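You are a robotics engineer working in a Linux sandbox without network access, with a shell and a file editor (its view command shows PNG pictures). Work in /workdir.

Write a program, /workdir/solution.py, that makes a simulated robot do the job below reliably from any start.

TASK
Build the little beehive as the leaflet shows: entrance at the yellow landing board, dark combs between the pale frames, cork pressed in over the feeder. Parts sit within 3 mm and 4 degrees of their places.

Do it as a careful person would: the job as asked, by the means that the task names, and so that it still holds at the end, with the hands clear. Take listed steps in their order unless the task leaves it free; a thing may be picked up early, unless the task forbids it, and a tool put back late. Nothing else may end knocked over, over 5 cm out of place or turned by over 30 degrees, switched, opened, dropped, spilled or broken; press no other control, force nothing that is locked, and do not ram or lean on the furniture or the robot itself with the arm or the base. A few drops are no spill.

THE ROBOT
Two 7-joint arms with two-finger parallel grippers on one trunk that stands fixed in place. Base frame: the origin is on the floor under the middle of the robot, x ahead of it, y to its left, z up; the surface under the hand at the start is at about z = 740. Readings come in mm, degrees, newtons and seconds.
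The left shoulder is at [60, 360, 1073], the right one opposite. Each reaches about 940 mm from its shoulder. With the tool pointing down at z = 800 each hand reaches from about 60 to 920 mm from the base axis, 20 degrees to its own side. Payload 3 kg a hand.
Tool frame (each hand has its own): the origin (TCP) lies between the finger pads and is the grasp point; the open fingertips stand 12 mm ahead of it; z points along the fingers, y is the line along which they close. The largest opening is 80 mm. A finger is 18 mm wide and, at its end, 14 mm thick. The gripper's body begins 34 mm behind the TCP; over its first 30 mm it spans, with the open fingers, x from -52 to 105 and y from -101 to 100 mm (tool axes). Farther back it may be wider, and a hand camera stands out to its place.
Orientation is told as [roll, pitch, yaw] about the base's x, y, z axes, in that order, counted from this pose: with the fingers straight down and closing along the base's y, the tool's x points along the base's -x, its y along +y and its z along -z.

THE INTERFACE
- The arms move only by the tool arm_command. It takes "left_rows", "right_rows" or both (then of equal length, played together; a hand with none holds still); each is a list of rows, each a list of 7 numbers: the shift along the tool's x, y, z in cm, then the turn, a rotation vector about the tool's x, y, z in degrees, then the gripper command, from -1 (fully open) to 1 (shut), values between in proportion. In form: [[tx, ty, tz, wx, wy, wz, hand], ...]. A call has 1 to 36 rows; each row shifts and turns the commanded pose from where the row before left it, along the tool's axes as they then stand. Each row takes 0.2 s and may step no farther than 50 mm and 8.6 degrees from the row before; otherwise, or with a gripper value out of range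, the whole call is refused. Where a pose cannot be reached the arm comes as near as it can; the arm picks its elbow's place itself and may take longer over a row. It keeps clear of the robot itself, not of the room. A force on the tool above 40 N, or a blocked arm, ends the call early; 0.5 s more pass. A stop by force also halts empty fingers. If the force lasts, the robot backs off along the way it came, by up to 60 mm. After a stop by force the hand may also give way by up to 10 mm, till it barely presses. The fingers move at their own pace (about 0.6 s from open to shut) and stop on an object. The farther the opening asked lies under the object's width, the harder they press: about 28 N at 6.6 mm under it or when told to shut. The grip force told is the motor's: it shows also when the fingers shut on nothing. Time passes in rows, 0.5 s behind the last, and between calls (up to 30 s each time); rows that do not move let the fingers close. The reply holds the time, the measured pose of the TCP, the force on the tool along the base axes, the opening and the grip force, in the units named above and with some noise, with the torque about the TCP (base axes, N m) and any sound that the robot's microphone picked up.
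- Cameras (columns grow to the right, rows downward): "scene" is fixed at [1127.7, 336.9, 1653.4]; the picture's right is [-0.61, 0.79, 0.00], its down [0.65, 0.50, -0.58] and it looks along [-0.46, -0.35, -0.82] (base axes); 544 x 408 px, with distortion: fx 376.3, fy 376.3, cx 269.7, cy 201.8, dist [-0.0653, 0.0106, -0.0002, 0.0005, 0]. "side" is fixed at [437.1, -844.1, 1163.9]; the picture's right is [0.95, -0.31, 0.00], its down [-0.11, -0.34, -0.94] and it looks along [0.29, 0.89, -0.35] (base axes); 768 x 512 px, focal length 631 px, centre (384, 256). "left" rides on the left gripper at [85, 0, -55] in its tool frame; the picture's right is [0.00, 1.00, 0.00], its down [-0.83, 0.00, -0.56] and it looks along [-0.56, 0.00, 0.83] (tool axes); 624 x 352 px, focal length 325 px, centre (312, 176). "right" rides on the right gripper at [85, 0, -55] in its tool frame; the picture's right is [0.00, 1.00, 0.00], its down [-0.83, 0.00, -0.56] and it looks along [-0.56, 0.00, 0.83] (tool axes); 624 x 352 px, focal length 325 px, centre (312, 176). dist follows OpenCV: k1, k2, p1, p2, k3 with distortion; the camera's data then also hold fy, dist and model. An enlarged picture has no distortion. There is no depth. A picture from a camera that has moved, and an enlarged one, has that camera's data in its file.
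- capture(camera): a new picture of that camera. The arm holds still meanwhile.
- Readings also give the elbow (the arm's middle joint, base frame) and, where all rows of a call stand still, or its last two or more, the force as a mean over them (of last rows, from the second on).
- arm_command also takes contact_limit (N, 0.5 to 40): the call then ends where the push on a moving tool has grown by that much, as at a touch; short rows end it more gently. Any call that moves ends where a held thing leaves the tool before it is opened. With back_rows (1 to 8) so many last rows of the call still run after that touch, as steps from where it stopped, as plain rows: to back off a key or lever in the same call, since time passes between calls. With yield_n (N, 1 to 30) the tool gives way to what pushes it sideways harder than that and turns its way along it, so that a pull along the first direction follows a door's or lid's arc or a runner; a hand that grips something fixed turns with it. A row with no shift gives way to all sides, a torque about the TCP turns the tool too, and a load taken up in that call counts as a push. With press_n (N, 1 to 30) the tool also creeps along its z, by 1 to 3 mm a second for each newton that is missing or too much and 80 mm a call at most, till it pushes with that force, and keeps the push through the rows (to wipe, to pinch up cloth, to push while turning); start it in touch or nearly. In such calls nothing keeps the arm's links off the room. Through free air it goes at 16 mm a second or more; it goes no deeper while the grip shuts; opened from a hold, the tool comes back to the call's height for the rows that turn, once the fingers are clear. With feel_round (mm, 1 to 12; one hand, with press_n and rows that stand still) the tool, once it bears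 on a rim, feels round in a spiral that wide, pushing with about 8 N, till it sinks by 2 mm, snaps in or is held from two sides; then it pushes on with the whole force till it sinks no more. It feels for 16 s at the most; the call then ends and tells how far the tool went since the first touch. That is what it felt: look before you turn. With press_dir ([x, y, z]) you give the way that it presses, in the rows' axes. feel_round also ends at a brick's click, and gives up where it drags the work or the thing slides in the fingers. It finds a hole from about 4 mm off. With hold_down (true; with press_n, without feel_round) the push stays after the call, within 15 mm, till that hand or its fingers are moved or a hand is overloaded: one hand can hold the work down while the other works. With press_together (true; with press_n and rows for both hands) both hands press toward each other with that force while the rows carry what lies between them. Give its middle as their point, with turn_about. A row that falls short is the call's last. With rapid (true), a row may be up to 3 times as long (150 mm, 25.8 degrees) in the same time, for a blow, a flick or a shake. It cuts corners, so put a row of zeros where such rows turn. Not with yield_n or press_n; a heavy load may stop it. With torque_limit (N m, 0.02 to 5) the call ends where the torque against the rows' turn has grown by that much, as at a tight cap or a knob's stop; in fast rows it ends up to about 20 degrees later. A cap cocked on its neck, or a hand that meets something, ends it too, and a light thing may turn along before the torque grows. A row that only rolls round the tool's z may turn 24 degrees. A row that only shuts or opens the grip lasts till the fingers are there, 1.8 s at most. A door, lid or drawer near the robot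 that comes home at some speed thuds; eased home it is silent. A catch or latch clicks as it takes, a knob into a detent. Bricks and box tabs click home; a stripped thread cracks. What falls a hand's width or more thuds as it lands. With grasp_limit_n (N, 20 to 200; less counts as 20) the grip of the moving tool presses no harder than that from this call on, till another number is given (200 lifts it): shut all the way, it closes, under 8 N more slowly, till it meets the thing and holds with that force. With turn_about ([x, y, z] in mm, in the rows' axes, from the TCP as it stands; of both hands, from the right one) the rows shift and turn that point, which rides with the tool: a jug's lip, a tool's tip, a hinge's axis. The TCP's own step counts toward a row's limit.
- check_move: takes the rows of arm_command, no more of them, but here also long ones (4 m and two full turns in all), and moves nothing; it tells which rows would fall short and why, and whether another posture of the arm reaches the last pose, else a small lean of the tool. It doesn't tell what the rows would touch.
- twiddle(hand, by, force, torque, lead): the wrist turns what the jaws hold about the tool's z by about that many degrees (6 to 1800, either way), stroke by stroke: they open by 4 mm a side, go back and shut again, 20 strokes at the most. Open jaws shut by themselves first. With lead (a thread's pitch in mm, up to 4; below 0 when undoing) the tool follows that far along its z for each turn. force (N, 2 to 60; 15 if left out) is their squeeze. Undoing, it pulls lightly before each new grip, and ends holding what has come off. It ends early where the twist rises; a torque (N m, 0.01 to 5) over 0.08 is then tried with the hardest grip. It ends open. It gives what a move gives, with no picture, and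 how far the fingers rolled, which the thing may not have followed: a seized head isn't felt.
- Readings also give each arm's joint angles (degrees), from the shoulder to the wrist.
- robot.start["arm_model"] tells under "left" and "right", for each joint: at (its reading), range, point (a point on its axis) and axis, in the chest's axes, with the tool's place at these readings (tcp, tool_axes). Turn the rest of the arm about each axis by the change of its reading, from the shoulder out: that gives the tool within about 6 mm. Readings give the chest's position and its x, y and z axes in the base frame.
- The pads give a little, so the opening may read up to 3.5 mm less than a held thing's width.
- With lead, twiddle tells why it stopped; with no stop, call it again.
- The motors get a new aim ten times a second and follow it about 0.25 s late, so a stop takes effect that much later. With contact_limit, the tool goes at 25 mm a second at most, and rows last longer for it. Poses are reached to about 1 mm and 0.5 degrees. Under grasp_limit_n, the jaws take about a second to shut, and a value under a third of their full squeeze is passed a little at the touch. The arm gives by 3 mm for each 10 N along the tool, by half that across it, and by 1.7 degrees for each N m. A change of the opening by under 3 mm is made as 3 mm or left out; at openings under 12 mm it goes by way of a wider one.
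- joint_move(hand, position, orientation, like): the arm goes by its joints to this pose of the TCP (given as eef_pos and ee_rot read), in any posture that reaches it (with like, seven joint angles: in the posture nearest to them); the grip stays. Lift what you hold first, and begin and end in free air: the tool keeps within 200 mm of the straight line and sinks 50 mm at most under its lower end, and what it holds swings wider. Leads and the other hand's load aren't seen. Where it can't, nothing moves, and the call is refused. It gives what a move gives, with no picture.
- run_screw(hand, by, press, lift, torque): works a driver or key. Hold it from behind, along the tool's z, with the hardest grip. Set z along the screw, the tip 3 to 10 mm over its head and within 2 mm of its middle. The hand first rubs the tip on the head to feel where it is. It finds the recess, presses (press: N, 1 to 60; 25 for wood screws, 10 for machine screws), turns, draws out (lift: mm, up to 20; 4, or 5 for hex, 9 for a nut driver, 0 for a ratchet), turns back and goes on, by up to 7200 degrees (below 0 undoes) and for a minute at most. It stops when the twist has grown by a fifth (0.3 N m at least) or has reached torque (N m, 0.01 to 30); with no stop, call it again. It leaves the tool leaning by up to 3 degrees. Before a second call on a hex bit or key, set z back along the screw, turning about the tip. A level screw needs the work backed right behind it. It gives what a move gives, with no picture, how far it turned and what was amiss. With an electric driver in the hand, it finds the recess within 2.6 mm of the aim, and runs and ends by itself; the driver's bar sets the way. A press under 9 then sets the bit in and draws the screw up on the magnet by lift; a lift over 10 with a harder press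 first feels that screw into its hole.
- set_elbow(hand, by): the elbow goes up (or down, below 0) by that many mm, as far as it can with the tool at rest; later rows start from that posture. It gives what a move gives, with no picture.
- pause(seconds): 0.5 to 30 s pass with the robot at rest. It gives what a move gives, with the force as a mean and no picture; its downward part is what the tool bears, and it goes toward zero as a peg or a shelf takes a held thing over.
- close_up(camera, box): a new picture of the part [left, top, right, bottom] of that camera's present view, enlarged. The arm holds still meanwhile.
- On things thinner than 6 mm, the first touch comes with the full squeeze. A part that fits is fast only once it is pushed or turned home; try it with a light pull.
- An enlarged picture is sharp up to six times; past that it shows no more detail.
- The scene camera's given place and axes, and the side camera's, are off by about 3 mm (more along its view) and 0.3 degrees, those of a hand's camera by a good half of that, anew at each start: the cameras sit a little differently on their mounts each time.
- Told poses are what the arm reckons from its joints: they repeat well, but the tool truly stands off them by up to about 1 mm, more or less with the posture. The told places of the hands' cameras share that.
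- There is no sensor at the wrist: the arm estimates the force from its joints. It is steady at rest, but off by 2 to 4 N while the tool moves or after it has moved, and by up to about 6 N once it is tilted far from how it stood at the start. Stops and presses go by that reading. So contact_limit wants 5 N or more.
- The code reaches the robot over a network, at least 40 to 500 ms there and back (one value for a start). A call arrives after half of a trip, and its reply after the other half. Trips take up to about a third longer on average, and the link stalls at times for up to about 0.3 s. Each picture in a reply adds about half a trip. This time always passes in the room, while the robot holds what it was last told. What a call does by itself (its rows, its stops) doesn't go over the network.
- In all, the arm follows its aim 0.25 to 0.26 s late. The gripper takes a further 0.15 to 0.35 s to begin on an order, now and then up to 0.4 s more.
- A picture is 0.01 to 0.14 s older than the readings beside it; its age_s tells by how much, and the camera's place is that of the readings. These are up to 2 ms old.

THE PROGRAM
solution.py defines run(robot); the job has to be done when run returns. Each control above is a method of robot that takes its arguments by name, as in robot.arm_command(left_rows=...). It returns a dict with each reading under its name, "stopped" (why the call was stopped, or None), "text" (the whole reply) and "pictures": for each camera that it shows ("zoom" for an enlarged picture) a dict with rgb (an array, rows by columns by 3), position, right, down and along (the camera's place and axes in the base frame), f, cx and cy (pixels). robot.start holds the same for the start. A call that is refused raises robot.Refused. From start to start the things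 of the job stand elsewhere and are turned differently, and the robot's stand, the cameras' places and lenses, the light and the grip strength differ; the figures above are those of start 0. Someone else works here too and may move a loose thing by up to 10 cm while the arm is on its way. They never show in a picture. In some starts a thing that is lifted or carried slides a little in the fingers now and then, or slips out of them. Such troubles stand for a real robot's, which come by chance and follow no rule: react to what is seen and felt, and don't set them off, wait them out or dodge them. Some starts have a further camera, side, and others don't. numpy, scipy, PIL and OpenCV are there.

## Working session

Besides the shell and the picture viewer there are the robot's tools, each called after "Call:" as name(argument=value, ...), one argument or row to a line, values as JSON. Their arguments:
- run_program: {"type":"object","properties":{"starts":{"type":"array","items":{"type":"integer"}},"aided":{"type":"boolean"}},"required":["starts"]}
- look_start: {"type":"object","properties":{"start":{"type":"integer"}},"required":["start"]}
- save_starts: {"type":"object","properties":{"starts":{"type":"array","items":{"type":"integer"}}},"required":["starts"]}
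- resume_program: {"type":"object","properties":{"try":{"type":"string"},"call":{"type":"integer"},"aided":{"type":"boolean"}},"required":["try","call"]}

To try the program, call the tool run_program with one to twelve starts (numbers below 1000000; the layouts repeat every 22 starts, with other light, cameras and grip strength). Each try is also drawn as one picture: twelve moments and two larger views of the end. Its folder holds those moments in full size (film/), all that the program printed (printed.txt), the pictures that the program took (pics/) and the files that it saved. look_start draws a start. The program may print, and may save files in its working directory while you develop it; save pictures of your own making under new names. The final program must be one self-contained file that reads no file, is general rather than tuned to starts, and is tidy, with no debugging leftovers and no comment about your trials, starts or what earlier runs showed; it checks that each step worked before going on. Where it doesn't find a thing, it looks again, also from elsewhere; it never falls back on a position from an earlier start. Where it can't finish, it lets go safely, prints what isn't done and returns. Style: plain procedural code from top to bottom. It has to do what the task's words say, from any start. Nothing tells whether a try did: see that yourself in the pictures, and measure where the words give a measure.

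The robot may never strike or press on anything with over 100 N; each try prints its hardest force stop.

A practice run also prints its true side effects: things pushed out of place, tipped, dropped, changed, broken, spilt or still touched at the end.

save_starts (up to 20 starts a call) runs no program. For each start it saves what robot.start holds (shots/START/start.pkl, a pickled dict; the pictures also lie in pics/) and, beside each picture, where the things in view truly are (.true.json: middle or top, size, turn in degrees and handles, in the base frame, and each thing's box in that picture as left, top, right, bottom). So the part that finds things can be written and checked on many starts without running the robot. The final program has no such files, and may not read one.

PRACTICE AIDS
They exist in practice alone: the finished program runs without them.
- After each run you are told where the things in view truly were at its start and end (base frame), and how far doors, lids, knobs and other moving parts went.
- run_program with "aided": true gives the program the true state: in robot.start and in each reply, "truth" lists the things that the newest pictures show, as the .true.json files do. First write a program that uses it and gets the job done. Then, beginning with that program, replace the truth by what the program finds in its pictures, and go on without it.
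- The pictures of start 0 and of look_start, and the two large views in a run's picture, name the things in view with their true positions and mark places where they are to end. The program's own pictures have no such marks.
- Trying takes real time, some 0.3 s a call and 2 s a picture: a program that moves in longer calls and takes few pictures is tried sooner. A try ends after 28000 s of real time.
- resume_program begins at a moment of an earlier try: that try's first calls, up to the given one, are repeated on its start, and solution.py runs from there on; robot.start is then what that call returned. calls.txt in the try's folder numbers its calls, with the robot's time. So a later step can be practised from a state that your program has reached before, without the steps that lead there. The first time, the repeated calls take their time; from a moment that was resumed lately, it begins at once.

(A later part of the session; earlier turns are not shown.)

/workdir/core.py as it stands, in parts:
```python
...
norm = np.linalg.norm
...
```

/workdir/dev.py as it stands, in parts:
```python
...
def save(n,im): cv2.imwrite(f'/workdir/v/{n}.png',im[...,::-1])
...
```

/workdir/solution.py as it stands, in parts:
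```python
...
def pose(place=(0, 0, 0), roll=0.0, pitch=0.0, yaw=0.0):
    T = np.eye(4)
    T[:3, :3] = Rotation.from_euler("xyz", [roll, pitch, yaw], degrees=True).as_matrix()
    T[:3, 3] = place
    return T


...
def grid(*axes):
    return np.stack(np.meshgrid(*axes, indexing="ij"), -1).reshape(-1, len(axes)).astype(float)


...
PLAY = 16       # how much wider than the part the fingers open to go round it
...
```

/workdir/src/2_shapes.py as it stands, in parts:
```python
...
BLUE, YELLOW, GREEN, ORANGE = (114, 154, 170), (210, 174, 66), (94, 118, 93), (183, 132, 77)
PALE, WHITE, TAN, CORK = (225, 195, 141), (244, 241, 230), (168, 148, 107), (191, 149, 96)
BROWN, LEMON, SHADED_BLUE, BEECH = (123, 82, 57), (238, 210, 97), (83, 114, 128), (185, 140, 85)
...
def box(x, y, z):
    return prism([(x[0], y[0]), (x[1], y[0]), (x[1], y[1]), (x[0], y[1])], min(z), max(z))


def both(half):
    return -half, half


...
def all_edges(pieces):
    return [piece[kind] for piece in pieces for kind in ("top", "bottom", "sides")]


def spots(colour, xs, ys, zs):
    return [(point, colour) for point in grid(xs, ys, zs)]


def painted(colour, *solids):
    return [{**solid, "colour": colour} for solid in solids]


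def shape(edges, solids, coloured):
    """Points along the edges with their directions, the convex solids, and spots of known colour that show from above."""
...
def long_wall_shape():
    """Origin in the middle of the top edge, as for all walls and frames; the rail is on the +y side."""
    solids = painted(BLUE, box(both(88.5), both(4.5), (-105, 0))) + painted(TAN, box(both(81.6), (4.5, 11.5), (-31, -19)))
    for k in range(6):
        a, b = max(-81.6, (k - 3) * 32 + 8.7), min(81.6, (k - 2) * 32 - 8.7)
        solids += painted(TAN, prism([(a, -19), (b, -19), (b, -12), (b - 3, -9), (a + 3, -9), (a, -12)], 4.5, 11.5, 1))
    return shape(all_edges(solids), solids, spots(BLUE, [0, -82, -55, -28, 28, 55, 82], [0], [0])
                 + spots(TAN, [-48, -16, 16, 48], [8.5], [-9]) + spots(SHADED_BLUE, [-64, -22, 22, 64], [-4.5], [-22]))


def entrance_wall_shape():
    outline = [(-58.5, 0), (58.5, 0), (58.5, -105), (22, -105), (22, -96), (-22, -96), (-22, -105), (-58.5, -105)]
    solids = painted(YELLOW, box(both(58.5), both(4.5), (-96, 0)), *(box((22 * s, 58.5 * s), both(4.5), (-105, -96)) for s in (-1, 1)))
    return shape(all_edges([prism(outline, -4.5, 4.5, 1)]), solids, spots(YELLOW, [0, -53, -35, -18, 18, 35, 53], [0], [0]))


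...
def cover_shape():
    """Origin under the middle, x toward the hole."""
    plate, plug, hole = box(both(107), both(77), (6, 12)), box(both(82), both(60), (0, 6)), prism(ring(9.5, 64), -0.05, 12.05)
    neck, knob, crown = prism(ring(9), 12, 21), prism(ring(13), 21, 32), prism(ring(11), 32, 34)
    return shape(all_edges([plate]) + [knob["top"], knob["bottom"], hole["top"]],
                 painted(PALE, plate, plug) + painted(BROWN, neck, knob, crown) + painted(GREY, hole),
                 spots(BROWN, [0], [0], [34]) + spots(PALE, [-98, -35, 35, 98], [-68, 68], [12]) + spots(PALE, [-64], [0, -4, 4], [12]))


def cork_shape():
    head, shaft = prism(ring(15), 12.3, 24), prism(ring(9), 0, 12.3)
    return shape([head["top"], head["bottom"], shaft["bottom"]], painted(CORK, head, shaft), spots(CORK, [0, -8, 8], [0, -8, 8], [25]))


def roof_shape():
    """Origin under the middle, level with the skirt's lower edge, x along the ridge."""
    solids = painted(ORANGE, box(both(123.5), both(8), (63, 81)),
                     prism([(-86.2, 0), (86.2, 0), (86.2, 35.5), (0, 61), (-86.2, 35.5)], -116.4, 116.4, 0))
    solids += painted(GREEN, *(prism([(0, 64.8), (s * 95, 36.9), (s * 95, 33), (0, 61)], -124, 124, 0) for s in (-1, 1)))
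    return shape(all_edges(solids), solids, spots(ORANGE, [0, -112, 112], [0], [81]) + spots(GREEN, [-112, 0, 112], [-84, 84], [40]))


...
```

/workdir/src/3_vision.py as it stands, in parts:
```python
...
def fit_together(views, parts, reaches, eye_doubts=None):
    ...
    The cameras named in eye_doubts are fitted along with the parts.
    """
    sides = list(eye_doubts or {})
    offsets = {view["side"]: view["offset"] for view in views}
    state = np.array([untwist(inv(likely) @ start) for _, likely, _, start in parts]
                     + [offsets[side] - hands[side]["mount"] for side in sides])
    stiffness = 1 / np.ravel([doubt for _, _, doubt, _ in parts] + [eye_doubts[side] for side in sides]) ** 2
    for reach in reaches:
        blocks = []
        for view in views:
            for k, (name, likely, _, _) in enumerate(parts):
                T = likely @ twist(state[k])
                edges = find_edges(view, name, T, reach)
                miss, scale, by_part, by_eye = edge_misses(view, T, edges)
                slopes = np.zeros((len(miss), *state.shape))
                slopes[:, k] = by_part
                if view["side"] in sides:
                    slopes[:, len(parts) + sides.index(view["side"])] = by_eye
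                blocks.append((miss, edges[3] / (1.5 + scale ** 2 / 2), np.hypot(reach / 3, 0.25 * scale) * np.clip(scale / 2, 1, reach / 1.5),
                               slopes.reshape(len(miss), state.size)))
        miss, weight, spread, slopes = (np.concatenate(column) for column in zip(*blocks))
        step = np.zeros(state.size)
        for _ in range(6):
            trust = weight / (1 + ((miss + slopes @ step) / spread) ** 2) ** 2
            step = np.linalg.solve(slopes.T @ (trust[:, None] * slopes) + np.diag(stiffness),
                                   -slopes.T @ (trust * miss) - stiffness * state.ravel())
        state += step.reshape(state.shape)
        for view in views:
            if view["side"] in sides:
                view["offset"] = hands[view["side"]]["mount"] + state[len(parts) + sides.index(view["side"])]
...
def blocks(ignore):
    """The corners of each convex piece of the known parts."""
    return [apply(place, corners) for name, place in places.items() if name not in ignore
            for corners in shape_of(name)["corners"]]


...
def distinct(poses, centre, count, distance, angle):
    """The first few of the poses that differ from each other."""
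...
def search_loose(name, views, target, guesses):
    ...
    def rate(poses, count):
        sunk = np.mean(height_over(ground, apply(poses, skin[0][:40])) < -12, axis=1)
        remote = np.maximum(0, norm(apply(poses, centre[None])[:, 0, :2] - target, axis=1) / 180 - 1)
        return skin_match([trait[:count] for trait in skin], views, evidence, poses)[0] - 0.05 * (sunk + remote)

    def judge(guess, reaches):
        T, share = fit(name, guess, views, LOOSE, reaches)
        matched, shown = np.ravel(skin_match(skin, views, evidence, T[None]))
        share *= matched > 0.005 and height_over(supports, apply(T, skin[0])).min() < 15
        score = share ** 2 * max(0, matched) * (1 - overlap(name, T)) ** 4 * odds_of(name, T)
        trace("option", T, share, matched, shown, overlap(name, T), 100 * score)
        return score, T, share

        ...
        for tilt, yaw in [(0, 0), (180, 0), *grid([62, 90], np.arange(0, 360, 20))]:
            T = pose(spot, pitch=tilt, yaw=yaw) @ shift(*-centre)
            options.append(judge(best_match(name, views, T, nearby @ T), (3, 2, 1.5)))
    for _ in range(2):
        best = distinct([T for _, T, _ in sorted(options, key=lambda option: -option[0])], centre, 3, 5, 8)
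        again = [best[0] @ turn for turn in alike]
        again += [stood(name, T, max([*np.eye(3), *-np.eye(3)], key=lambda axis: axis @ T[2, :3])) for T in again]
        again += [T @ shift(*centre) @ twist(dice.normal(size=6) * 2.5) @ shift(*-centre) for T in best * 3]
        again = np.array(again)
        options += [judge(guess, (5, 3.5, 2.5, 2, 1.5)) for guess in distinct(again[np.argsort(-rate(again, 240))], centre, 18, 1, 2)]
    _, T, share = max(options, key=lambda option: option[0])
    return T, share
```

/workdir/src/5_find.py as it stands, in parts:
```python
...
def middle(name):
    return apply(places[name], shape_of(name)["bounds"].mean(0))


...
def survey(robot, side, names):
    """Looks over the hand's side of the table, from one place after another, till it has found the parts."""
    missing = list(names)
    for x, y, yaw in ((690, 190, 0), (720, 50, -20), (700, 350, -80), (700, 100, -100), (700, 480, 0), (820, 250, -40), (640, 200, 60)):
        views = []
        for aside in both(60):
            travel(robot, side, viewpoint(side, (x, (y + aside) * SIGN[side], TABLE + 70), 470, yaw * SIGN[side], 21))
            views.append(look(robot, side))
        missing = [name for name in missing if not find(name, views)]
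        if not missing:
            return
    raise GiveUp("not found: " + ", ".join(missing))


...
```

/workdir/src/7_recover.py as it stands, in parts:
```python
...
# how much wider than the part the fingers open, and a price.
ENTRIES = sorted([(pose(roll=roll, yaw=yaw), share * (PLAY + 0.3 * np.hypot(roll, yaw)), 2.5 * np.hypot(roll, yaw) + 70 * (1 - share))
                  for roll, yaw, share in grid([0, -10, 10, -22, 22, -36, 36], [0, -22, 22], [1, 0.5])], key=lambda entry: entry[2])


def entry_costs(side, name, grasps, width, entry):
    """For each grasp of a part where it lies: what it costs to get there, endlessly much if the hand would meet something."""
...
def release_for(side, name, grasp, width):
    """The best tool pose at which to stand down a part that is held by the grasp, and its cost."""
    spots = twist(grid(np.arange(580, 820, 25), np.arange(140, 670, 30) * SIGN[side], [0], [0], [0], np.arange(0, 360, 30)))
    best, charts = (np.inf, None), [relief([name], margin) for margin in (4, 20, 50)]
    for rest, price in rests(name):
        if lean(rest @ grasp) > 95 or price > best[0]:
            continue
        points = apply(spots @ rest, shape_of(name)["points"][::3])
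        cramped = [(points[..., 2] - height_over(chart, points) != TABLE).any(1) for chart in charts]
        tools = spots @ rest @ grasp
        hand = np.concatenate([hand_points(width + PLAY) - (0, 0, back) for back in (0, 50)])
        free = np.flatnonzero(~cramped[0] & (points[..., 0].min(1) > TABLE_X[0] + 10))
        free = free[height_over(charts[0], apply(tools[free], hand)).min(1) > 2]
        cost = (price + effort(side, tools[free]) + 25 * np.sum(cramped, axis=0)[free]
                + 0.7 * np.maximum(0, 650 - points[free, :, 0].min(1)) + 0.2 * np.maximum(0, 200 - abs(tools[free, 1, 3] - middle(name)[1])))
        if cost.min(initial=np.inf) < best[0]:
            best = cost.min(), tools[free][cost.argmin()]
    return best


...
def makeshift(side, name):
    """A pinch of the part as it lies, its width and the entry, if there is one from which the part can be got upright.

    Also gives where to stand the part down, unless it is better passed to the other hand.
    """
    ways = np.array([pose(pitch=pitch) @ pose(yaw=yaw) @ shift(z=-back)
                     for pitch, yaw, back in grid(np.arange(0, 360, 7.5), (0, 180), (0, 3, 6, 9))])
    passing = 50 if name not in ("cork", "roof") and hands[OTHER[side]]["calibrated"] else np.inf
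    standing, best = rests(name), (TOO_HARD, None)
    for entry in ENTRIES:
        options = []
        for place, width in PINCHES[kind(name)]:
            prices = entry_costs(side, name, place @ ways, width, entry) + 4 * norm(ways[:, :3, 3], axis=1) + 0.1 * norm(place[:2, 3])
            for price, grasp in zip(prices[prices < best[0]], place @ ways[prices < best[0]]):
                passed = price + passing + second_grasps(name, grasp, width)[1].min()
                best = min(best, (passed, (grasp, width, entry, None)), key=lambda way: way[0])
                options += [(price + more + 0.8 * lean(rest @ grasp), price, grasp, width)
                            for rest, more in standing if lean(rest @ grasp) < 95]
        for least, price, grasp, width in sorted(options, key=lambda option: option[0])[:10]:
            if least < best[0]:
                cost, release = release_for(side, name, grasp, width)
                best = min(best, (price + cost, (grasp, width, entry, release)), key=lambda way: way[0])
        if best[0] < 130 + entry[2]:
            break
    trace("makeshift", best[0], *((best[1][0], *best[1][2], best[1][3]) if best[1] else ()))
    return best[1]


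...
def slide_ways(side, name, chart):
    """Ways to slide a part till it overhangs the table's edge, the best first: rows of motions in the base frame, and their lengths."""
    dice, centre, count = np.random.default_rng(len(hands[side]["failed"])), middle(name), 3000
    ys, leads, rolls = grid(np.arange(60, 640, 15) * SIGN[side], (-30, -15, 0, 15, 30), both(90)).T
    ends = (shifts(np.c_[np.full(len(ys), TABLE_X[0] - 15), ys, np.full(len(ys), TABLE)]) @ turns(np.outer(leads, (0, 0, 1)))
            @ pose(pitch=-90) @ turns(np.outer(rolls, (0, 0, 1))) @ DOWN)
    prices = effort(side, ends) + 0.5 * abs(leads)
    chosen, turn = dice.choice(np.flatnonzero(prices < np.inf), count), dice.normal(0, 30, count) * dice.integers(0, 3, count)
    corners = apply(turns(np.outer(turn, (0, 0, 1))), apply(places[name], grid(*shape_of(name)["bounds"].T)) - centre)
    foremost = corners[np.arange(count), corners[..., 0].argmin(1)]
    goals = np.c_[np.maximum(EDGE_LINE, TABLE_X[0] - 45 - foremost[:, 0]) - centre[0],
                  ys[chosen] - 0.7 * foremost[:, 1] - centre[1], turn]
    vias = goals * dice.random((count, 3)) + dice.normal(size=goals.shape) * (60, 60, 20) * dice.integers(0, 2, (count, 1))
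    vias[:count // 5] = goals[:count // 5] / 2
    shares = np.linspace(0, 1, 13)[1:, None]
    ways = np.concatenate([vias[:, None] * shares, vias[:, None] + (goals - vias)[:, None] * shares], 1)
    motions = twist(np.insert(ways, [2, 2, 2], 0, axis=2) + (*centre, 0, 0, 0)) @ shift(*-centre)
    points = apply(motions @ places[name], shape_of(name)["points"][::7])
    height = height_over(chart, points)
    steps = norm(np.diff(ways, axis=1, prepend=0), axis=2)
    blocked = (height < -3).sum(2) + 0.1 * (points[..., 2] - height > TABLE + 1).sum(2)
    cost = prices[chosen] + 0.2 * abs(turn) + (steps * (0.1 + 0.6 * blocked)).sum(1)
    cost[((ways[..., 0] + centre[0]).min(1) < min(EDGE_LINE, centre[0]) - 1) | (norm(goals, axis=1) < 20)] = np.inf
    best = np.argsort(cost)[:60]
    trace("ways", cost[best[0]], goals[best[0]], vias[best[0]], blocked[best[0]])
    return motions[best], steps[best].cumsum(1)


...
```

```bash
cd /workdir && cp -r src src_ctx11 && python3 - <<'E'
import re
def sub(f, a, b):
    s = open(f).read()
    assert s.count(a) == 1, (f, a, s.count(a))
    open(f, "w").write(s.replace(a, b))
sub("src/2_shapes.py", """    solids = painted(YELLOW, box(both(58.5), both(4.5), (-96, 0)), *(box((22 * s, 58.5 * s), both(4.5), (-105, -96)) for s in (-1, 1)))
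""", """    legs = [box((22 * s, 58.5 * s), both(4.5), (-105, -96)) for s in (-1, 1)]
    solids = painted(YELLOW, box(both(58.5), both(4.5), (-96, 0)), *legs)
""")
sub("src/2_shapes.py", """                 spots(BROWN, [0], [0], [34]) + spots(PALE, [-98, -35, 35, 98], [-68, 68], [12]) + spots(PALE, [-64], [0, -4, 4], [12]))
""", """                 spots(BROWN, [0], [0], [34]) + spots(PALE, [-98, -35, 35, 98], [-68, 68], [12])
                 + spots(PALE, [-64], [0, -4, 4], [12]))
""")
sub("src/2_shapes.py", """    return shape([head["top"], head["bottom"], shaft["bottom"]], painted(CORK, head, shaft), spots(CORK, [0, -8, 8], [0, -8, 8], [25]))
""", """    return shape([head["top"], head["bottom"], shaft["bottom"]], painted(CORK, head, shaft),
                 spots(CORK, [0, -8, 8], [0, -8, 8], [25]))
""")
sub("src/2_shapes.py", """    return shape(all_edges(solids), solids, spots(ORANGE, [0, -112, 112], [0], [81]) + spots(GREEN, [-112, 0, 112], [-84, 84], [40]))
""", """    return shape(all_edges(solids), solids,
                 spots(ORANGE, [0, -112, 112], [0], [81]) + spots(GREEN, [-112, 0, 112], [-84, 84], [40]))
""")
sub("src/3_vision.py", """                blocks.append((miss, edges[3] / (1.5 + scale ** 2 / 2), np.hypot(reach / 3, 0.25 * scale) * np.clip(scale / 2, 1, reach / 1.5),
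                               slopes.reshape(len(miss), state.size)))
        miss, weight, spread, slopes = (np.concatenate(column) for column in zip(*blocks))
""", """                spread = np.hypot(reach / 3, 0.25 * scale) * np.clip(scale / 2, 1, reach / 1.5)
                terms.append((miss, edges[3] / (1.5 + scale ** 2 / 2), spread, slopes.reshape(len(miss), state.size)))
        miss, weight, spread, slopes = (np.concatenate(column) for column in zip(*terms))
""")
sub("src/3_vision.py", """        blocks = []
""", """        terms = []
""")
sub("src/3_vision.py", """        again = np.array(again)
        options += [judge(guess, (5, 3.5, 2.5, 2, 1.5)) for guess in distinct(again[np.argsort(-rate(again, 240))], centre, 18, 1, 2)]
""", """        again = np.array(again)[np.argsort(-rate(np.array(again), 240))]
        options += [judge(guess, (5, 3.5, 2.5, 2, 1.5)) for guess in distinct(again, centre, 18, 1, 2)]
""")
sub("src/5_find.py", """    for x, y, yaw in ((690, 190, 0), (720, 50, -20), (700, 350, -80), (700, 100, -100), (700, 480, 0), (820, 250, -40), (640, 200, 60)):
""", """    for x, y, yaw in ((690, 190, 0), (720, 50, -20), (700, 350, -80), (700, 100, -100),
                      (700, 480, 0), (820, 250, -40), (640, 200, 60)):
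""")
sub("src/7_recover.py", """ENTRIES = sorted([(pose(roll=roll, yaw=yaw), share * (PLAY + 0.3 * np.hypot(roll, yaw)), 2.5 * np.hypot(roll, yaw) + 70 * (1 - share))
                  for roll, yaw, share in grid([0, -10, 10, -22, 22, -36, 36], [0, -22, 22], [1, 0.5])], key=lambda entry: entry[2])
""", """ENTRIES = [(pose(roll=roll, yaw=yaw), share * (PLAY + 0.3 * np.hypot(roll, yaw)), 2.5 * np.hypot(roll, yaw) + 70 * (1 - share))
           for roll, yaw, share in grid([0, -10, 10, -22, 22, -36, 36], [0, -22, 22], [1, 0.5])]
ENTRIES.sort(key=lambda entry: entry[2])
""")
sub("src/7_recover.py", """                + 0.7 * np.maximum(0, 650 - points[free, :, 0].min(1)) + 0.2 * np.maximum(0, 200 - abs(tools[free, 1, 3] - middle(name)[1])))
""", """                + 0.7 * np.maximum(0, 650 - points[free, :, 0].min(1))
                + 0.2 * np.maximum(0, 200 - abs(tools[free, 1, 3] - middle(name)[1])))
""")
sub("src/7_recover.py", """            prices = entry_costs(side, name, place @ ways, width, entry) + 4 * norm(ways[:, :3, 3], axis=1) + 0.1 * norm(place[:2, 3])
""", """            prices = entry_costs(side, name, place @ ways, width, entry)
            prices += 4 * norm(ways[:, :3, 3], axis=1) + 0.1 * norm(place[:2, 3])
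""")
sub("src/7_recover.py", '''    """Ways to slide a part till it overhangs the table's edge, the best first: rows of motions in the base frame, and their lengths."""
''', '''    """Ways to slide a part till it overhangs the table's edge, the best first: rows of motions, and their lengths."""
''')
E
python3 final.py && awk 'length>130{print FILENAME": "FNR": "length}' solution.py; python3 -m pyflakes solution.py 2>&1 | head; python3 -c "import solution"; cp solution.py final_047.py
```

```text
python3.13: No module named pyflakes
```

Call:
run_program(
  starts=[76,77,78,79,80,81,82,83,84,85],
)

```text
start 76: the program ran to its end; ended at 934 s after 413 calls; force stops 0; side effects: none; picture: runs/047_start76/film.png
truly, at the start (base frame, mm): hive floor middle [848.0, 17.0, 802.0], turned -99.0 degrees; long wall middle [803.0, 276.0, 802.0], turned 92.0 degrees; long wall middle [855.0, 278.0, 802.0], turned 92.0 degrees; entrance wall middle [703.0, 272.0, 802.0], turned -88.0 degrees; vent wall middle [755.0, 274.0, 802.0], turned -88.0 degrees; foundation frame middle [630.0, -407.0, 794.0], turned 3.0 degrees; comb frame middle [622.0, -257.0, 794.0], turned 3.0 degrees; comb frame middle [620.0, -207.0, 794.0], turned 3.0 degrees; foundation frame middle [627.0, -357.0, 794.0], turned 3.0 degrees; frame feeder middle [625.0, -307.0, 794.0], turned 3.0 degrees; inner cover middle [631.0, -29.0, 757.0], turned -90.0 degrees; hive roof middle [840.0, -326.0, 780.0], turned -95.0 degrees; cork middle [610.0, 164.0, 752.0], turned -70.0 degrees; slotted stand middle [625.0, -307.0, 754.0], turned 3.0 degrees; slotted stand middle [781.0, 275.0, 754.0], turned -88.0 degrees
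truly, at the end (base frame, mm): hive floor middle [664.0, 0.0, 802.0], turned -100.0 degrees; long wall middle [599.0, -8.0, 812.0], turned -100.0 degrees; long wall middle [722.0, -29.0, 812.0], turned 80.0 degrees; entrance wall middle [677.0, 76.0, 812.0], turned -10.0 degrees; vent wall middle [644.0, -113.0, 812.0], turned -10.0 degrees; foundation frame middle [671.0, 45.0, 812.0], turned -10.0 degrees; comb frame middle [661.0, -18.0, 812.0], turned -10.0 degrees; comb frame middle [666.0, 12.0, 812.0], turned -10.0 degrees; foundation frame middle [655.0, -50.0, 812.0], turned -10.0 degrees; frame feeder middle [650.0, -81.0, 812.0], turned -10.0 degrees; inner cover middle [661.0, -18.0, 876.0], turned -100.0 degrees; hive roof middle [660.0, -18.0, 893.0], turned -100.0 degrees; cork middle [650.0, -81.0, 873.0], turned -96.0 degrees
Setback: the pale frame 2 slipped out of the fingers
The hive is built.

start 77: the program ran to its end; ended at 866 s after 425 calls; force stops 0; side effects: none; picture: runs/047_start77/film.png
truly, at the start (base frame, mm): hive floor middle [876.0, -15.0, 802.0], turned -84.0 degrees; long wall middle [794.0, 270.0, 802.0], turned 78.0 degrees; long wall middle [845.0, 259.0, 802.0], turned 78.0 degrees; entrance wall middle [695.0, 290.0, 802.0], turned -102.0 degrees; vent wall middle [746.0, 280.0, 802.0], turned -102.0 degrees; foundation frame middle [620.0, -439.0, 794.0], turned -7.0 degrees; comb frame middle [639.0, -291.0, 794.0], turned -7.0 degrees; comb frame middle [645.0, -241.0, 794.0], turned -7.0 degrees; foundation frame middle [626.0, -390.0, 794.0], turned -7.0 degrees; frame feeder middle [632.0, -340.0, 794.0], turned -7.0 degrees; inner cover middle [644.0, 9.0, 757.0], turned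 -93.0 degrees; hive roof middle [838.0, -332.0, 780.0], turned -90.0 degrees; cork middle [628.0, 254.0, 752.0], turned -81.0 degrees; slotted stand middle [632.0, -340.0, 754.0], turned -7.0 degrees; slotted stand middle [772.0, 275.0, 754.0], turned -102.0 degrees
truly, at the end (base frame, mm): hive floor middle [669.0, 29.0, 802.0], turned -100.0 degrees; long wall middle [605.0, 20.0, 812.0], turned -100.0 degrees; long wall middle [728.0, 0.0, 812.0], turned 80.0 degrees; entrance wall middle [682.0, 105.0, 812.0], turned -10.0 degrees; vent wall middle [650.0, -84.0, 812.0], turned -10.0 degrees; foundation frame middle [661.0, -22.0, 812.0], turned -9.0 degrees; comb frame middle [666.0, 9.0, 812.0], turned -10.0 degrees; comb frame middle [671.0, 42.0, 812.0], turned -10.0 degrees; foundation frame middle [677.0, 74.0, 812.0], turned -10.0 degrees; frame feeder middle [655.0, -53.0, 812.0], turned -10.0 degrees; inner cover middle [666.0, 11.0, 876.0], turned -100.0 degrees; hive roof middle [666.0, 11.0, 893.0], turned -100.0 degrees; cork middle [655.0, -52.0, 873.0], turned -104.0 degrees
Setback: the cover slipped out of the fingers
Setback: the pale frame 2 slipped out of the fingers
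The hive is built.

start 78: the program ran to its end; ended at 830 s after 385 calls; force stops 0; side effects: none; picture: runs/047_start78/film.png
truly, at the start (base frame, mm): hive floor middle [858.0, -7.0, 802.0], turned -92.0 degrees; long wall middle [754.0, 282.0, 802.0], turned 93.0 degrees; long wall middle [806.0, 286.0, 802.0], turned 93.0 degrees; entrance wall middle [653.0, 276.0, 802.0], turned -87.0 degrees; vent wall middle [705.0, 279.0, 802.0], turned -87.0 degrees; foundation frame middle [612.0, -356.0, 794.0], turned -5.0 degrees; comb frame middle [623.0, -206.0, 794.0], turned -5.0 degrees; comb frame middle [627.0, -156.0, 794.0], turned -5.0 degrees; foundation frame middle [616.0, -306.0, 794.0], turned -5.0 degrees; frame feeder middle [620.0, -256.0, 794.0], turned -5.0 degrees; inner cover middle [657.0, -6.0, 757.0], turned -90.0 degrees; hive roof middle [831.0, -289.0, 780.0], turned -84.0 degrees; cork middle [594.0, 198.0, 752.0], turned -85.0 degrees; slotted stand middle [620.0, -256.0, 754.0], turned -5.0 degrees; slotted stand middle [731.0, 281.0, 754.0], turned -87.0 degrees
truly, at the end (base frame, mm): hive floor middle [663.0, 27.0, 802.0], turned -100.0 degrees; long wall middle [598.0, 20.0, 812.0], turned -100.0 degrees; long wall middle [721.0, -3.0, 812.0], turned 80.0 degrees; entrance wall middle [677.0, 103.0, 812.0], turned -10.0 degrees; vent wall middle [642.0, -86.0, 812.0], turned -10.0 degrees; foundation frame middle [654.0, -23.0, 812.0], turned -11.0 degrees; comb frame middle [665.0, 39.0, 812.0], turned -10.0 degrees; comb frame middle [660.0, 7.0, 812.0], turned -11.0 degrees; foundation frame middle [671.0, 71.0, 812.0], turned 169.0 degrees; frame feeder middle [648.0, -55.0, 812.0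], turned -10.0 degrees; inner cover middle [660.0, 9.0, 876.0], turned -100.0 degrees; hive roof middle [659.0, 9.0, 893.0], turned -101.0 degrees; cork middle [649.0, -54.0, 873.0], turned -90.0 degrees
The hive is built.

start 79: the program ran to its end; ended at 782 s after 388 calls; force stops 0; side effects: none; picture: runs/047_start79/film.png
truly, at the start (base frame, mm): hive floor middle [873.0, 29.0, 802.0], turned -110.0 degrees; long wall middle [773.0, 300.0, 802.0], turned 97.0 degrees; long wall middle [825.0, 306.0, 802.0], turned 97.0 degrees; entrance wall middle [673.0, 288.0, 802.0], turned -83.0 degrees; vent wall middle [725.0, 294.0, 802.0], turned -83.0 degrees; foundation frame middle [622.0, -398.0, 794.0], turned 2.0 degrees; comb frame middle [617.0, -249.0, 794.0], turned 2.0 degrees; comb frame middle [616.0, -199.0, 794.0], turned 2.0 degrees; foundation frame middle [621.0, -349.0, 794.0], turned 2.0 degrees; frame feeder middle [619.0, -299.0, 794.0], turned 2.0 degrees; inner cover middle [652.0, 47.0, 757.0], turned -93.0 degrees; hive roof middle [831.0, -307.0, 780.0], turned -102.0 degrees; cork middle [579.0, 205.0, 752.0], turned -102.0 degrees; slotted stand middle [619.0, -299.0, 754.0], turned 2.0 degrees
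truly, at the end (base frame, mm): hive floor middle [664.0, 27.0, 802.0], turned -100.0 degrees; long wall middle [599.0, 18.0, 812.0], turned -100.0 degrees; long wall middle [722.0, -3.0, 812.0], turned 81.0 degrees; entrance wall middle [677.0, 103.0, 812.0], turned -10.0 degrees; vent wall middle [645.0, -87.0, 812.0], turned -10.0 degrees; foundation frame middle [671.0, 71.0, 812.0], turned -10.0 degrees; comb frame middle [660.0, 8.0, 812.0], turned -9.0 degrees; comb frame middle [666.0, 39.0, 812.0], turned -10.0 degrees; foundation frame middle [655.0, -23.0, 812.0], turned -10.0 degrees; frame feeder middle [651.0, -55.0, 812.0], turned -10.0 degrees; inner cover middle [660.0, 9.0, 876.0], turned -100.0 degrees; hive roof middle [661.0, 9.0, 893.0], turned -100.0 degrees; cork middle [650.0, -54.0, 873.0], turned -105.0 degrees
The hive is built.

start 80: the program ran to its end; ended at 901 s after 383 calls; force stops 0; side effects: none; picture: runs/047_start80/film.png
truly, at the start (base frame, mm): hive floor middle [831.0, 35.0, 802.0], turned -86.0 degrees; long wall middle [786.0, 274.0, 802.0], turned 88.0 degrees; long wall middle [838.0, 272.0, 802.0], turned 88.0 degrees; entrance wall middle [686.0, 278.0, 802.0], turned -92.0 degrees; vent wall middle [738.0, 276.0, 802.0], turned -92.0 degrees; foundation frame middle [636.0, -357.0, 794.0], turned 5.0 degrees; comb frame middle [622.0, -208.0, 794.0], turned 5.0 degrees; comb frame middle [617.0, -158.0, 794.0], turned 5.0 degrees; foundation frame middle [631.0, -308.0, 794.0], turned 5.0 degrees; frame feeder middle [627.0, -258.0, 794.0], turned 5.0 degrees; inner cover middle [636.0, 31.0, 757.0], turned -88.0 degrees; hive roof middle [844.0, -245.0, 780.0], turned -89.0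 degrees; cork middle [563.0, 195.0, 752.0], turned -90.0 degrees; slotted stand middle [627.0, -258.0, 754.0], turned 5.0 degrees
truly, at the end (base frame, mm): hive floor middle [653.0, 38.0, 802.0], turned -99.0 degrees; long wall middle [588.0, 30.0, 812.0], turned -99.0 degrees; long wall middle [712.0, 10.0, 812.0], turned 81.0 degrees; entrance wall middle [665.0, 114.0, 812.0], turned -9.0 degrees; vent wall middle [635.0, -76.0, 812.0], turned -9.0 degrees; foundation frame middle [660.0, 83.0, 812.0], turned 171.0 degrees; comb frame middle [650.0, 20.0, 812.0], turned -9.0 degrees; comb frame middle [655.0, 52.0, 812.0], turned -9.0 degrees; foundation frame middle [646.0, -12.0, 812.0], turned -9.0 degrees; frame feeder middle [641.0, -43.0, 812.0], turned -9.0 degrees; inner cover middle [650.0, 20.0, 876.0], turned -99.0 degrees; hive roof middle [650.0, 19.0, 893.0], turned -99.0 degrees; cork middle [640.0, -43.0, 873.0], turned -99.0 degrees
The hive is built.

start 81: the program ran to its end; ended at 828 s after 389 calls; force stops 0; side effects: none; picture: runs/047_start81/film.png
truly, at the start (base frame, mm): hive floor middle [835.0, 33.0, 802.0], turned -97.0 degrees; long wall middle [810.0, 290.0, 802.0], turned 105.0 degrees; long wall middle [860.0, 303.0, 802.0], turned 105.0 degrees; entrance wall middle [713.0, 263.0, 802.0], turned -75.0 degrees; vent wall middle [763.0, 277.0, 802.0], turned -75.0 degrees; foundation frame middle [639.0, -435.0, 794.0], turned -2.0 degrees; comb frame middle [645.0, -285.0, 794.0], turned -2.0 degrees; comb frame middle [647.0, -235.0, 794.0], turned -2.0 degrees; foundation frame middle [641.0, -385.0, 794.0], turned -2.0 degrees; frame feeder middle [643.0, -335.0, 794.0], turned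 -2.0 degrees; inner cover middle [642.0, 48.0, 757.0], turned -87.0 degrees; hive roof middle [859.0, -260.0, 780.0], turned -87.0 degrees; cork middle [614.0, 207.0, 752.0], turned -93.0 degrees; slotted stand middle [643.0, -335.0, 754.0], turned -2.0 degrees
truly, at the end (base frame, mm): hive floor middle [671.0, 30.0, 802.0], turned -100.0 degrees; long wall middle [607.0, 21.0, 812.0], turned -100.0 degrees; long wall middle [730.0, 0.0, 812.0], turned 81.0 degrees; entrance wall middle [684.0, 105.0, 812.0], turned -10.0 degrees; vent wall middle [652.0, -84.0, 812.0], turned -9.0 degrees; foundation frame middle [678.0, 74.0, 812.0], turned -10.0 degrees; comb frame middle [674.0, 41.0, 812.0], turned -9.0 degrees; comb frame middle [669.0, 10.0, 812.0], turned -9.0 degrees; foundation frame middle [663.0, -21.0, 812.0], turned -10.0 degrees; frame feeder middle [658.0, -53.0, 812.0], turned -9.0 degrees; inner cover middle [669.0, 11.0, 876.0], turned -100.0 degrees; hive roof middle [669.0, 11.0, 893.0], turned -100.0 degrees; cork middle [658.0, -52.0, 873.0], turned -128.0 degrees
The hive is built.

start 82: the program ran to its end; ended at 751 s after 383 calls; force stops 0; side effects: none; picture: runs/047_start82/film.png
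truly, at the start (base frame, mm): hive floor middle [859.0, -12.0, 802.0], turned -80.0 degrees; long wall middle [773.0, 308.0, 802.0], turned 94.0 degrees; long wall middle [825.0, 311.0, 802.0], turned 94.0 degrees; entrance wall middle [673.0, 301.0, 802.0], turned -86.0 degrees; vent wall middle [725.0, 305.0, 802.0], turned -86.0 degrees; foundation frame middle [630.0, -403.0, 794.0], turned -5.0 degrees; comb frame middle [643.0, -254.0, 794.0], turned -5.0 degrees; comb frame middle [648.0, -204.0, 794.0], turned -5.0 degrees; foundation frame middle [634.0, -354.0, 794.0], turned -5.0 degrees; frame feeder middle [639.0, -304.0, 794.0], turned -5.0 degrees; inner cover middle [652.0, -11.0, 757.0], turned -87.0 degrees; hive roof middle [820.0, -290.0, 780.0], turned -90.0 degrees; cork middle [575.0, 202.0, 752.0], turned -68.0 degrees; slotted stand middle [639.0, -304.0, 754.0], turned -5.0 degrees; slotted stand middle [751.0, 306.0, 754.0], turned -86.0 degrees
truly, at the end (base frame, mm): hive floor middle [672.0, 27.0, 802.0], turned -99.0 degrees; long wall middle [607.0, 17.0, 812.0], turned -99.0 degrees; long wall middle [731.0, -2.0, 812.0], turned 81.0 degrees; entrance wall middle [684.0, 103.0, 812.0], turned -9.0 degrees; vent wall middle [655.0, -87.0, 812.0], turned -9.0 degrees; foundation frame middle [680.0, 71.0, 812.0], turned -9.0 degrees; comb frame middle [669.0, 7.0, 812.0], turned -9.0 degrees; comb frame middle [674.0, 38.0, 812.0], turned -9.0 degrees; foundation frame middle [665.0, -24.0, 812.0], turned -8.0 degrees; frame feeder middle [660.0, -56.0, 812.0], turned -9.0 degrees; inner cover middle [670.0, 7.0, 876.0], turned -99.0 degrees; hive roof middle [669.0, 8.0, 893.0], turned -99.0 degrees; cork middle [660.0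, -56.0, 873.0], turned -94.0 degrees
The hive is built.

start 83: the program ran to its end; ended at 883 s after 431 calls; force stops 0; side effects: none; picture: runs/047_start83/film.png
truly, at the start (base frame, mm): hive floor middle [875.0, 1.0, 802.0], turned -78.0 degrees; long wall middle [773.0, 293.0, 802.0], turned 78.0 degrees; long wall middle [824.0, 282.0, 802.0], turned 78.0 degrees; entrance wall middle [675.0, 315.0, 802.0], turned -102.0 degrees; vent wall middle [726.0, 304.0, 802.0], turned -102.0 degrees; foundation frame middle [628.0, -394.0, 794.0], turned -1.0 degrees; comb frame middle [632.0, -244.0, 794.0], turned -1.0 degrees; comb frame middle [633.0, -194.0, 794.0], turned -1.0 degrees; foundation frame middle [629.0, -344.0, 794.0], turned -1.0 degrees; frame feeder middle [630.0, -294.0, 794.0], turned -1.0 degrees; inner cover middle [646.0, -12.0, 757.0], turned -79.0 degrees; hive roof middle [823.0, -331.0, 780.0], turned -90.0 degrees; cork middle [656.0, 182.0, 752.0], turned -98.0 degrees; slotted stand middle [630.0, -294.0, 754.0], turned -1.0 degrees; slotted stand middle [751.0, 298.0, 754.0], turned -102.0 degrees
truly, at the end (base frame, mm): hive floor middle [669.0, -2.0, 802.0], turned -100.0 degrees; long wall middle [605.0, -10.0, 812.0], turned -100.0 degrees; long wall middle [728.0, -32.0, 812.0], turned 80.0 degrees; entrance wall middle [683.0, 74.0, 812.0], turned -10.0 degrees; vent wall middle [650.0, -116.0, 812.0], turned -10.0 degrees; foundation frame middle [678.0, 42.0, 812.0], turned -10.0 degrees; comb frame middle [666.0, -21.0, 812.0], turned -10.0 degrees; comb frame middle [672.0, 10.0, 812.0], turned -10.0 degrees; foundation frame middle [661.0, -52.0, 812.0], turned -10.0 degrees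; frame feeder middle [655.0, -84.0, 812.0], turned -10.0 degrees; inner cover middle [667.0, -20.0, 876.0], turned -100.0 degrees; hive roof middle [667.0, -20.0, 893.0], turned -100.0 degrees; cork middle [656.0, -83.0, 873.0], turned -108.0 degrees
Setback: the cover slipped out of the fingers
Setback: the floor is not where it was
Setback: the floor is not where it was
Setback: the long wall 1 slipped out of the fingers
The hive is built.

start 84: the program ran to its end; ended at 1048 s after 434 calls; force stops 0; side effects: none; picture: runs/047_start84/film.png
truly, at the start (base frame, mm): hive floor middle [857.0, 0.0, 802.0], turned -89.0 degrees; long wall middle [767.0, 312.0, 802.0], turned 88.0 degrees; long wall middle [819.0, 310.0, 802.0], turned 88.0 degrees; entrance wall middle [667.0, 315.0, 802.0], turned -92.0 degrees; vent wall middle [719.0, 313.0, 802.0], turned -92.0 degrees; foundation frame middle [639.0, -375.0, 794.0], turned 2.0 degrees; comb frame middle [634.0, -225.0, 794.0], turned 2.0 degrees; comb frame middle [632.0, -175.0, 794.0], turned 2.0 degrees; foundation frame middle [637.0, -325.0, 794.0], turned 2.0 degrees; frame feeder middle [635.0, -275.0, 794.0], turned 2.0 degrees; inner cover middle [664.0, 2.0, 757.0], turned -78.0 degrees; hive roof middle [812.0, -306.0, 780.0], turned -90.0 degrees; cork middle [593.0, 236.0, 752.0], turned -62.0 degrees; slotted stand middle [635.0, -275.0, 754.0], turned 2.0 degrees; slotted stand middle [745.0, 312.0, 754.0], turned -92.0 degrees
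truly, at the end (base frame, mm): hive floor middle [670.0, 29.0, 802.0], turned -100.0 degrees; long wall middle [606.0, 22.0, 812.0], turned -100.0 degrees; long wall middle [729.0, 0.0, 812.0], turned 80.0 degrees; entrance wall middle [684.0, 104.0, 812.0], turned -10.0 degrees; vent wall middle [650.0, -85.0, 812.0], turned -10.0 degrees; foundation frame middle [678.0, 73.0, 812.0], turned 170.0 degrees; comb frame middle [668.0, 11.0, 812.0], turned -10.0 degrees; comb frame middle [672.0, 42.0, 812.0], turned -10.0 degrees; foundation frame middle [662.0, -21.0, 812.0], turned -10.0 degrees; frame feeder middle [657.0, -52.0, 812.0], turned -10.0 degrees; inner cover middle [667.0, 11.0, 876.0], turned -100.0 degrees; hive roof middle [668.0, 11.0, 893.0], turned -100.0 degrees; cork middle [656.0, -52.0, 873.0], turned -79.0 degrees
Setback: the cover slipped out of the fingers
Setback: the cover slipped out of the fingers
Setback: the cover slipped out of the fingers
The hive is built.

start 85: the program ran to its end; ended at 749 s after 382 calls; force stops 0; side effects: none; picture: runs/047_start85/film.png
truly, at the start (base frame, mm): hive floor middle [868.0, 5.0, 802.0], turned -74.0 degrees; long wall middle [715.0, 311.0, 802.0], turned 76.0 degrees; long wall middle [765.0, 298.0, 802.0], turned 76.0 degrees; entrance wall middle [617.0, 335.0, 802.0], turned -104.0 degrees; vent wall middle [668.0, 323.0, 802.0], turned -104.0 degrees; foundation frame middle [616.0, -410.0, 794.0], turned -3.0 degrees; comb frame middle [625.0, -260.0, 794.0], turned -3.0 degrees; comb frame middle [628.0, -210.0, 794.0], turned -3.0 degrees; foundation frame middle [619.0, -360.0, 794.0], turned -3.0 degrees; frame feeder middle [622.0, -310.0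, 794.0], turned -3.0 degrees; inner cover middle [646.0, -2.0, 757.0], turned -83.0 degrees; hive roof middle [828.0, -317.0, 780.0], turned -93.0 degrees; cork middle [601.0, 195.0, 752.0], turned -118.0 degrees; slotted stand middle [622.0, -310.0, 754.0], turned -3.0 degrees; slotted stand middle [693.0, 316.0, 754.0], turned -104.0 degrees
truly, at the end (base frame, mm): hive floor middle [670.0, 26.0, 802.0], turned -100.0 degrees; long wall middle [606.0, 18.0, 812.0], turned -100.0 degrees; long wall middle [729.0, -3.0, 812.0], turned 80.0 degrees; entrance wall middle [683.0, 102.0, 812.0], turned -10.0 degrees; vent wall middle [651.0, -87.0, 812.0], turned -10.0 degrees; foundation frame middle [679.0, 70.0, 812.0], turned -10.0 degrees; comb frame middle [673.0, 39.0, 812.0], turned -10.0 degrees; comb frame middle [668.0, 7.0, 812.0], turned -10.0 degrees; foundation frame middle [662.0, -24.0, 812.0], turned -10.0 degrees; frame feeder middle [656.0, -56.0, 812.0], turned -10.0 degrees; inner cover middle [667.0, 8.0, 876.0], turned -99.0 degrees; hive roof middle [667.0, 9.0, 893.0], turned -100.0 degrees; cork middle [656.0, -55.0, 873.0], turned -138.0 degrees
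The hive is built.
```

```bash
cd /workdir; cmp solution.py final_047.py && echo same; ls runs/047_start76; ls runs/047_start76/film; for s in 76 77 78 79 80 81 82 83 84 85; do echo "== $s"; cat runs/047_start$s/printed.txt; done
```

```text
same
calls.txt
film
film.png
pics
printed.txt
solution.py
00_0s.png
01_68s.png
02_102s.png
03_139s.png
04_181s.png
05_226s.png
06_303s.png
07_376s.png
08_467s.png
09_579s.png
10_772s.png
11_934s.png
== 76
Setback: the pale frame 2 slipped out of the fingers
The hive is built.
== 77
Setback: the cover slipped out of the fingers
Setback: the pale frame 2 slipped out of the fingers
The hive is built.
== 78
The hive is built.
== 79
The hive is built.
== 80
The hive is built.
== 81
The hive is built.
== 82
The hive is built.
== 83
Setback: the cover slipped out of the fingers
Setback: the floor is not where it was
Setback: the floor is not where it was
Setback: the long wall 1 slipped out of the fingers
The hive is built.
== 84
Setback: the cover slipped out of the fingers
Setback: the cover slipped out of the fingers
Setback: the cover slipped out of the fingers
The hive is built.
== 85
The hive is built.
```

View /workdir/runs/047_start84/film.png

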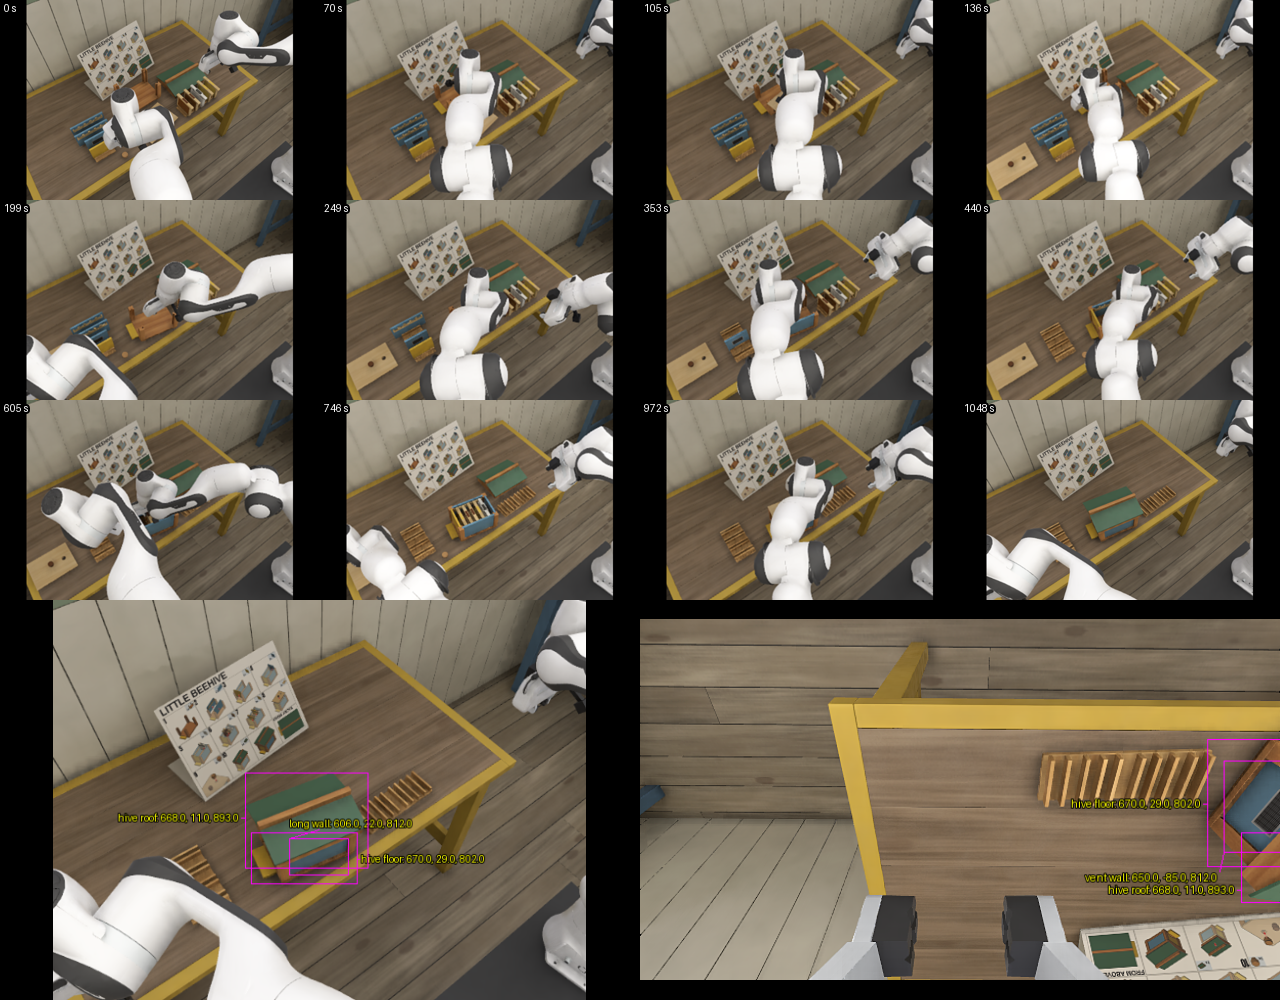

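```bash
cd /workdir && cat > ends047.txt <<'E'
76 664 0 -100 | 599 -8 812 -100; 722 -29 812 80; 677 76 812 -10; 644 -113 812 -10; 671 45 812 -10; 661 -18 812 -10; 666 12 812 -10; 655 -50 812 -10; 650 -81 812 -10; 661 -18 876 -100; 660 -18 893 -100; 650 -81 873 -96
77 669 29 -100 | 605 20 812 -100; 728 0 812 80; 682 105 812 -10; 650 -84 812 -10; 661 -22 812 -9; 666 9 812 -10; 671 42 812 -10; 677 74 812 -10; 655 -53 812 -10; 666 11 876 -100; 666 11 893 -100; 655 -52 873 -104
78 663 27 -100 | 598 20 812 -100; 721 -3 812 80; 677 103 812 -10; 642 -86 812 -10; 654 -23 812 -11; 665 39 812 -10; 660 7 812 -11; 671 71 812 169; 648 -55 812 -10; 660 9 876 -100; 659 9 893 -101; 649 -54 873 -90
79 664 27 -100 | 599 18 812 -100; 722 -3 812 81; 677 103 812 -10; 645 -87 812 -10; 671 71 812 -10; 660 8 812 -9; 666 39 812 -10; 655 -23 812 -10; 651 -55 812 -10; 660 9 876 -100; 661 9 893 -100; 650 -54 873 -105
80 653 38 -99 | 588 30 812 -99; 712 10 812 81; 665 114 812 -9; 635 -76 812 -9; 660 83 812 171; 650 20 812 -9; 655 52 812 -9; 646 -12 812 -9; 641 -43 812 -9; 650 20 876 -99; 650 19 893 -99; 640 -43 873 -99
81 671 30 -100 | 607 21 812 -100; 730 0 812 81; 684 105 812 -10; 652 -84 812 -9; 678 74 812 -10; 674 41 812 -9; 669 10 812 -9; 663 -21 812 -10; 658 -53 812 -9; 669 11 876 -100; 669 11 893 -100; 658 -52 873 -128
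82 672 27 -99 | 607 17 812 -99; 731 -2 812 81; 684 103 812 -9; 655 -87 812 -9; 680 71 812 -9; 669 7 812 -9; 674 38 812 -9; 665 -24 812 -8; 660 -56 812 -9; 670 7 876 -99; 669 8 893 -99; 660 -56 873 -94
83 669 -2 -100 | 605 -10 812 -100; 728 -32 812 80; 683 74 812 -10; 650 -116 812 -10; 678 42 812 -10; 666 -21 812 -10; 672 10 812 -10; 661 -52 812 -10; 655 -84 812 -10; 667 -20 876 -100; 667 -20 893 -100; 656 -83 873 -108
84 670 29 -100 | 606 22 812 -100; 729 0 812 80; 684 104 812 -10; 650 -85 812 -10; 678 73 812 170; 668 11 812 -10; 672 42 812 -10; 662 -21 812 -10; 657 -52 812 -10; 667 11 876 -100; 668 11 893 -100; 656 -52 873 -79
85 670 26 -100 | 606 18 812 -100; 729 -3 812 80; 683 102 812 -10; 651 -87 812 -10; 679 70 812 -10; 673 39 812 -10; 668 7 812 -10; 662 -24 812 -10; 656 -56 812 -10; 667 8 876 -99; 667 9 893 -100; 656 -55 873 -138
E
cat > chk.py <<'E'
import sys, numpy as np
names = "long long entrance vent pale comb comb pale feeder cover roof cork".split()
seats = {"long": [(0, 62.5, 812), (0, -62.5, 812)], "entrance": [(-96, 0, 812)], "vent": [(96, 0, 812)], "pale": [(32, 0, 812), (-64, 0, 812)],
         "comb": [(0, 0, 812), (-32, 0, 812)], "feeder": [(64, 0, 812)], "cover": [(0, 0, 876)], "roof": [(0, 0, 893)], "cork": [(64, 0, 873)]}
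for line in open(sys.argv[1]):
    head, rest = line.split("|")
    s, fx, fy, fa = map(float, head.split())
    c, n = np.cos(np.radians(fa)), np.sin(np.radians(fa))
    o = np.array([fx + 19 * c, fy + 19 * n])
    worst, turn, used = (0, ""), 0, set()
    for name, p in zip(names, rest.split(";")):
        x, y, z, a = map(float, p.split())
        d = np.array([x, y]) - o
        l = np.array([c * d[0] + n * d[1], -n * d[0] + c * d[1], z])
        k = min(seats[name], key=lambda q: np.linalg.norm(l - q))
        used.add((name, k))
        worst = max(worst, (round(np.linalg.norm(l - k), 1), name))
        if name != "cork":
            turn = max(turn, abs((a - fa + 45) % 90 - 45))
    print(int(s), "worst offset", worst, "worst turn", turn, "distinct seats", len(used))
E
python3 chk.py ends047.txt; python3 - <<'E'
from PIL import Image
ims=[Image.open(f"/workdir/runs/047_start{s}/film.png").crop((53,600,586,1000)).resize((400,300)) for s in range(76,86)]
W=Image.new("RGB",(1600,900))
for k,i in enumerate(ims): W.paste(i,((k%4)*400,(k//4)*300))
W.save("/workdir/v/ends047.png")
E
grep -h -i -c snap runs/047_start*/calls.txt; sed -n 330,345p runs/047_start85/calls.txt | cut -c1-200
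```

```text
76 worst offset (np.float64(1.1), 'pale') worst turn 0 distinct seats 12
77 worst offset (np.float64(1.4), 'long') worst turn 1.0 distinct seats 12
78 worst offset (np.float64(1.3), 'comb') worst turn 1.0 distinct seats 12
79 worst offset (np.float64(1.4), 'feeder') worst turn 1.0 distinct seats 12
80 worst offset (np.float64(1.4), 'feeder') worst turn 0 distinct seats 12
81 worst offset (np.float64(1.9), 'feeder') worst turn 1.0 distinct seats 12
82 worst offset (np.float64(1.8), 'comb') worst turn 1.0 distinct seats 12
83 worst offset (np.float64(1.6), 'cork') worst turn 0 distinct seats 12
84 worst offset (np.float64(1.6), 'feeder') worst turn 0 distinct seats 12
85 worst offset (np.float64(1.7), 'roof') worst turn 1.0 distinct seats 12
0
0
0
0
0
0
0
0
0
0
330 659.8 s arm_command
331 662.2 s arm_command
332 665.3 s arm_command
333 665.4 s capture
334 665.5 s close_up
335 666.6 s capture
336 668.0 s arm_command
337 668.0 s capture
338 668.2 s close_up
339 669.3 s capture
340 670.6 s arm_command
341 671.7 s arm_command
342 672.9 s arm_command
343 676.7 s arm_command
344 678.2 s arm_command
345 679.4 s arm_command
```

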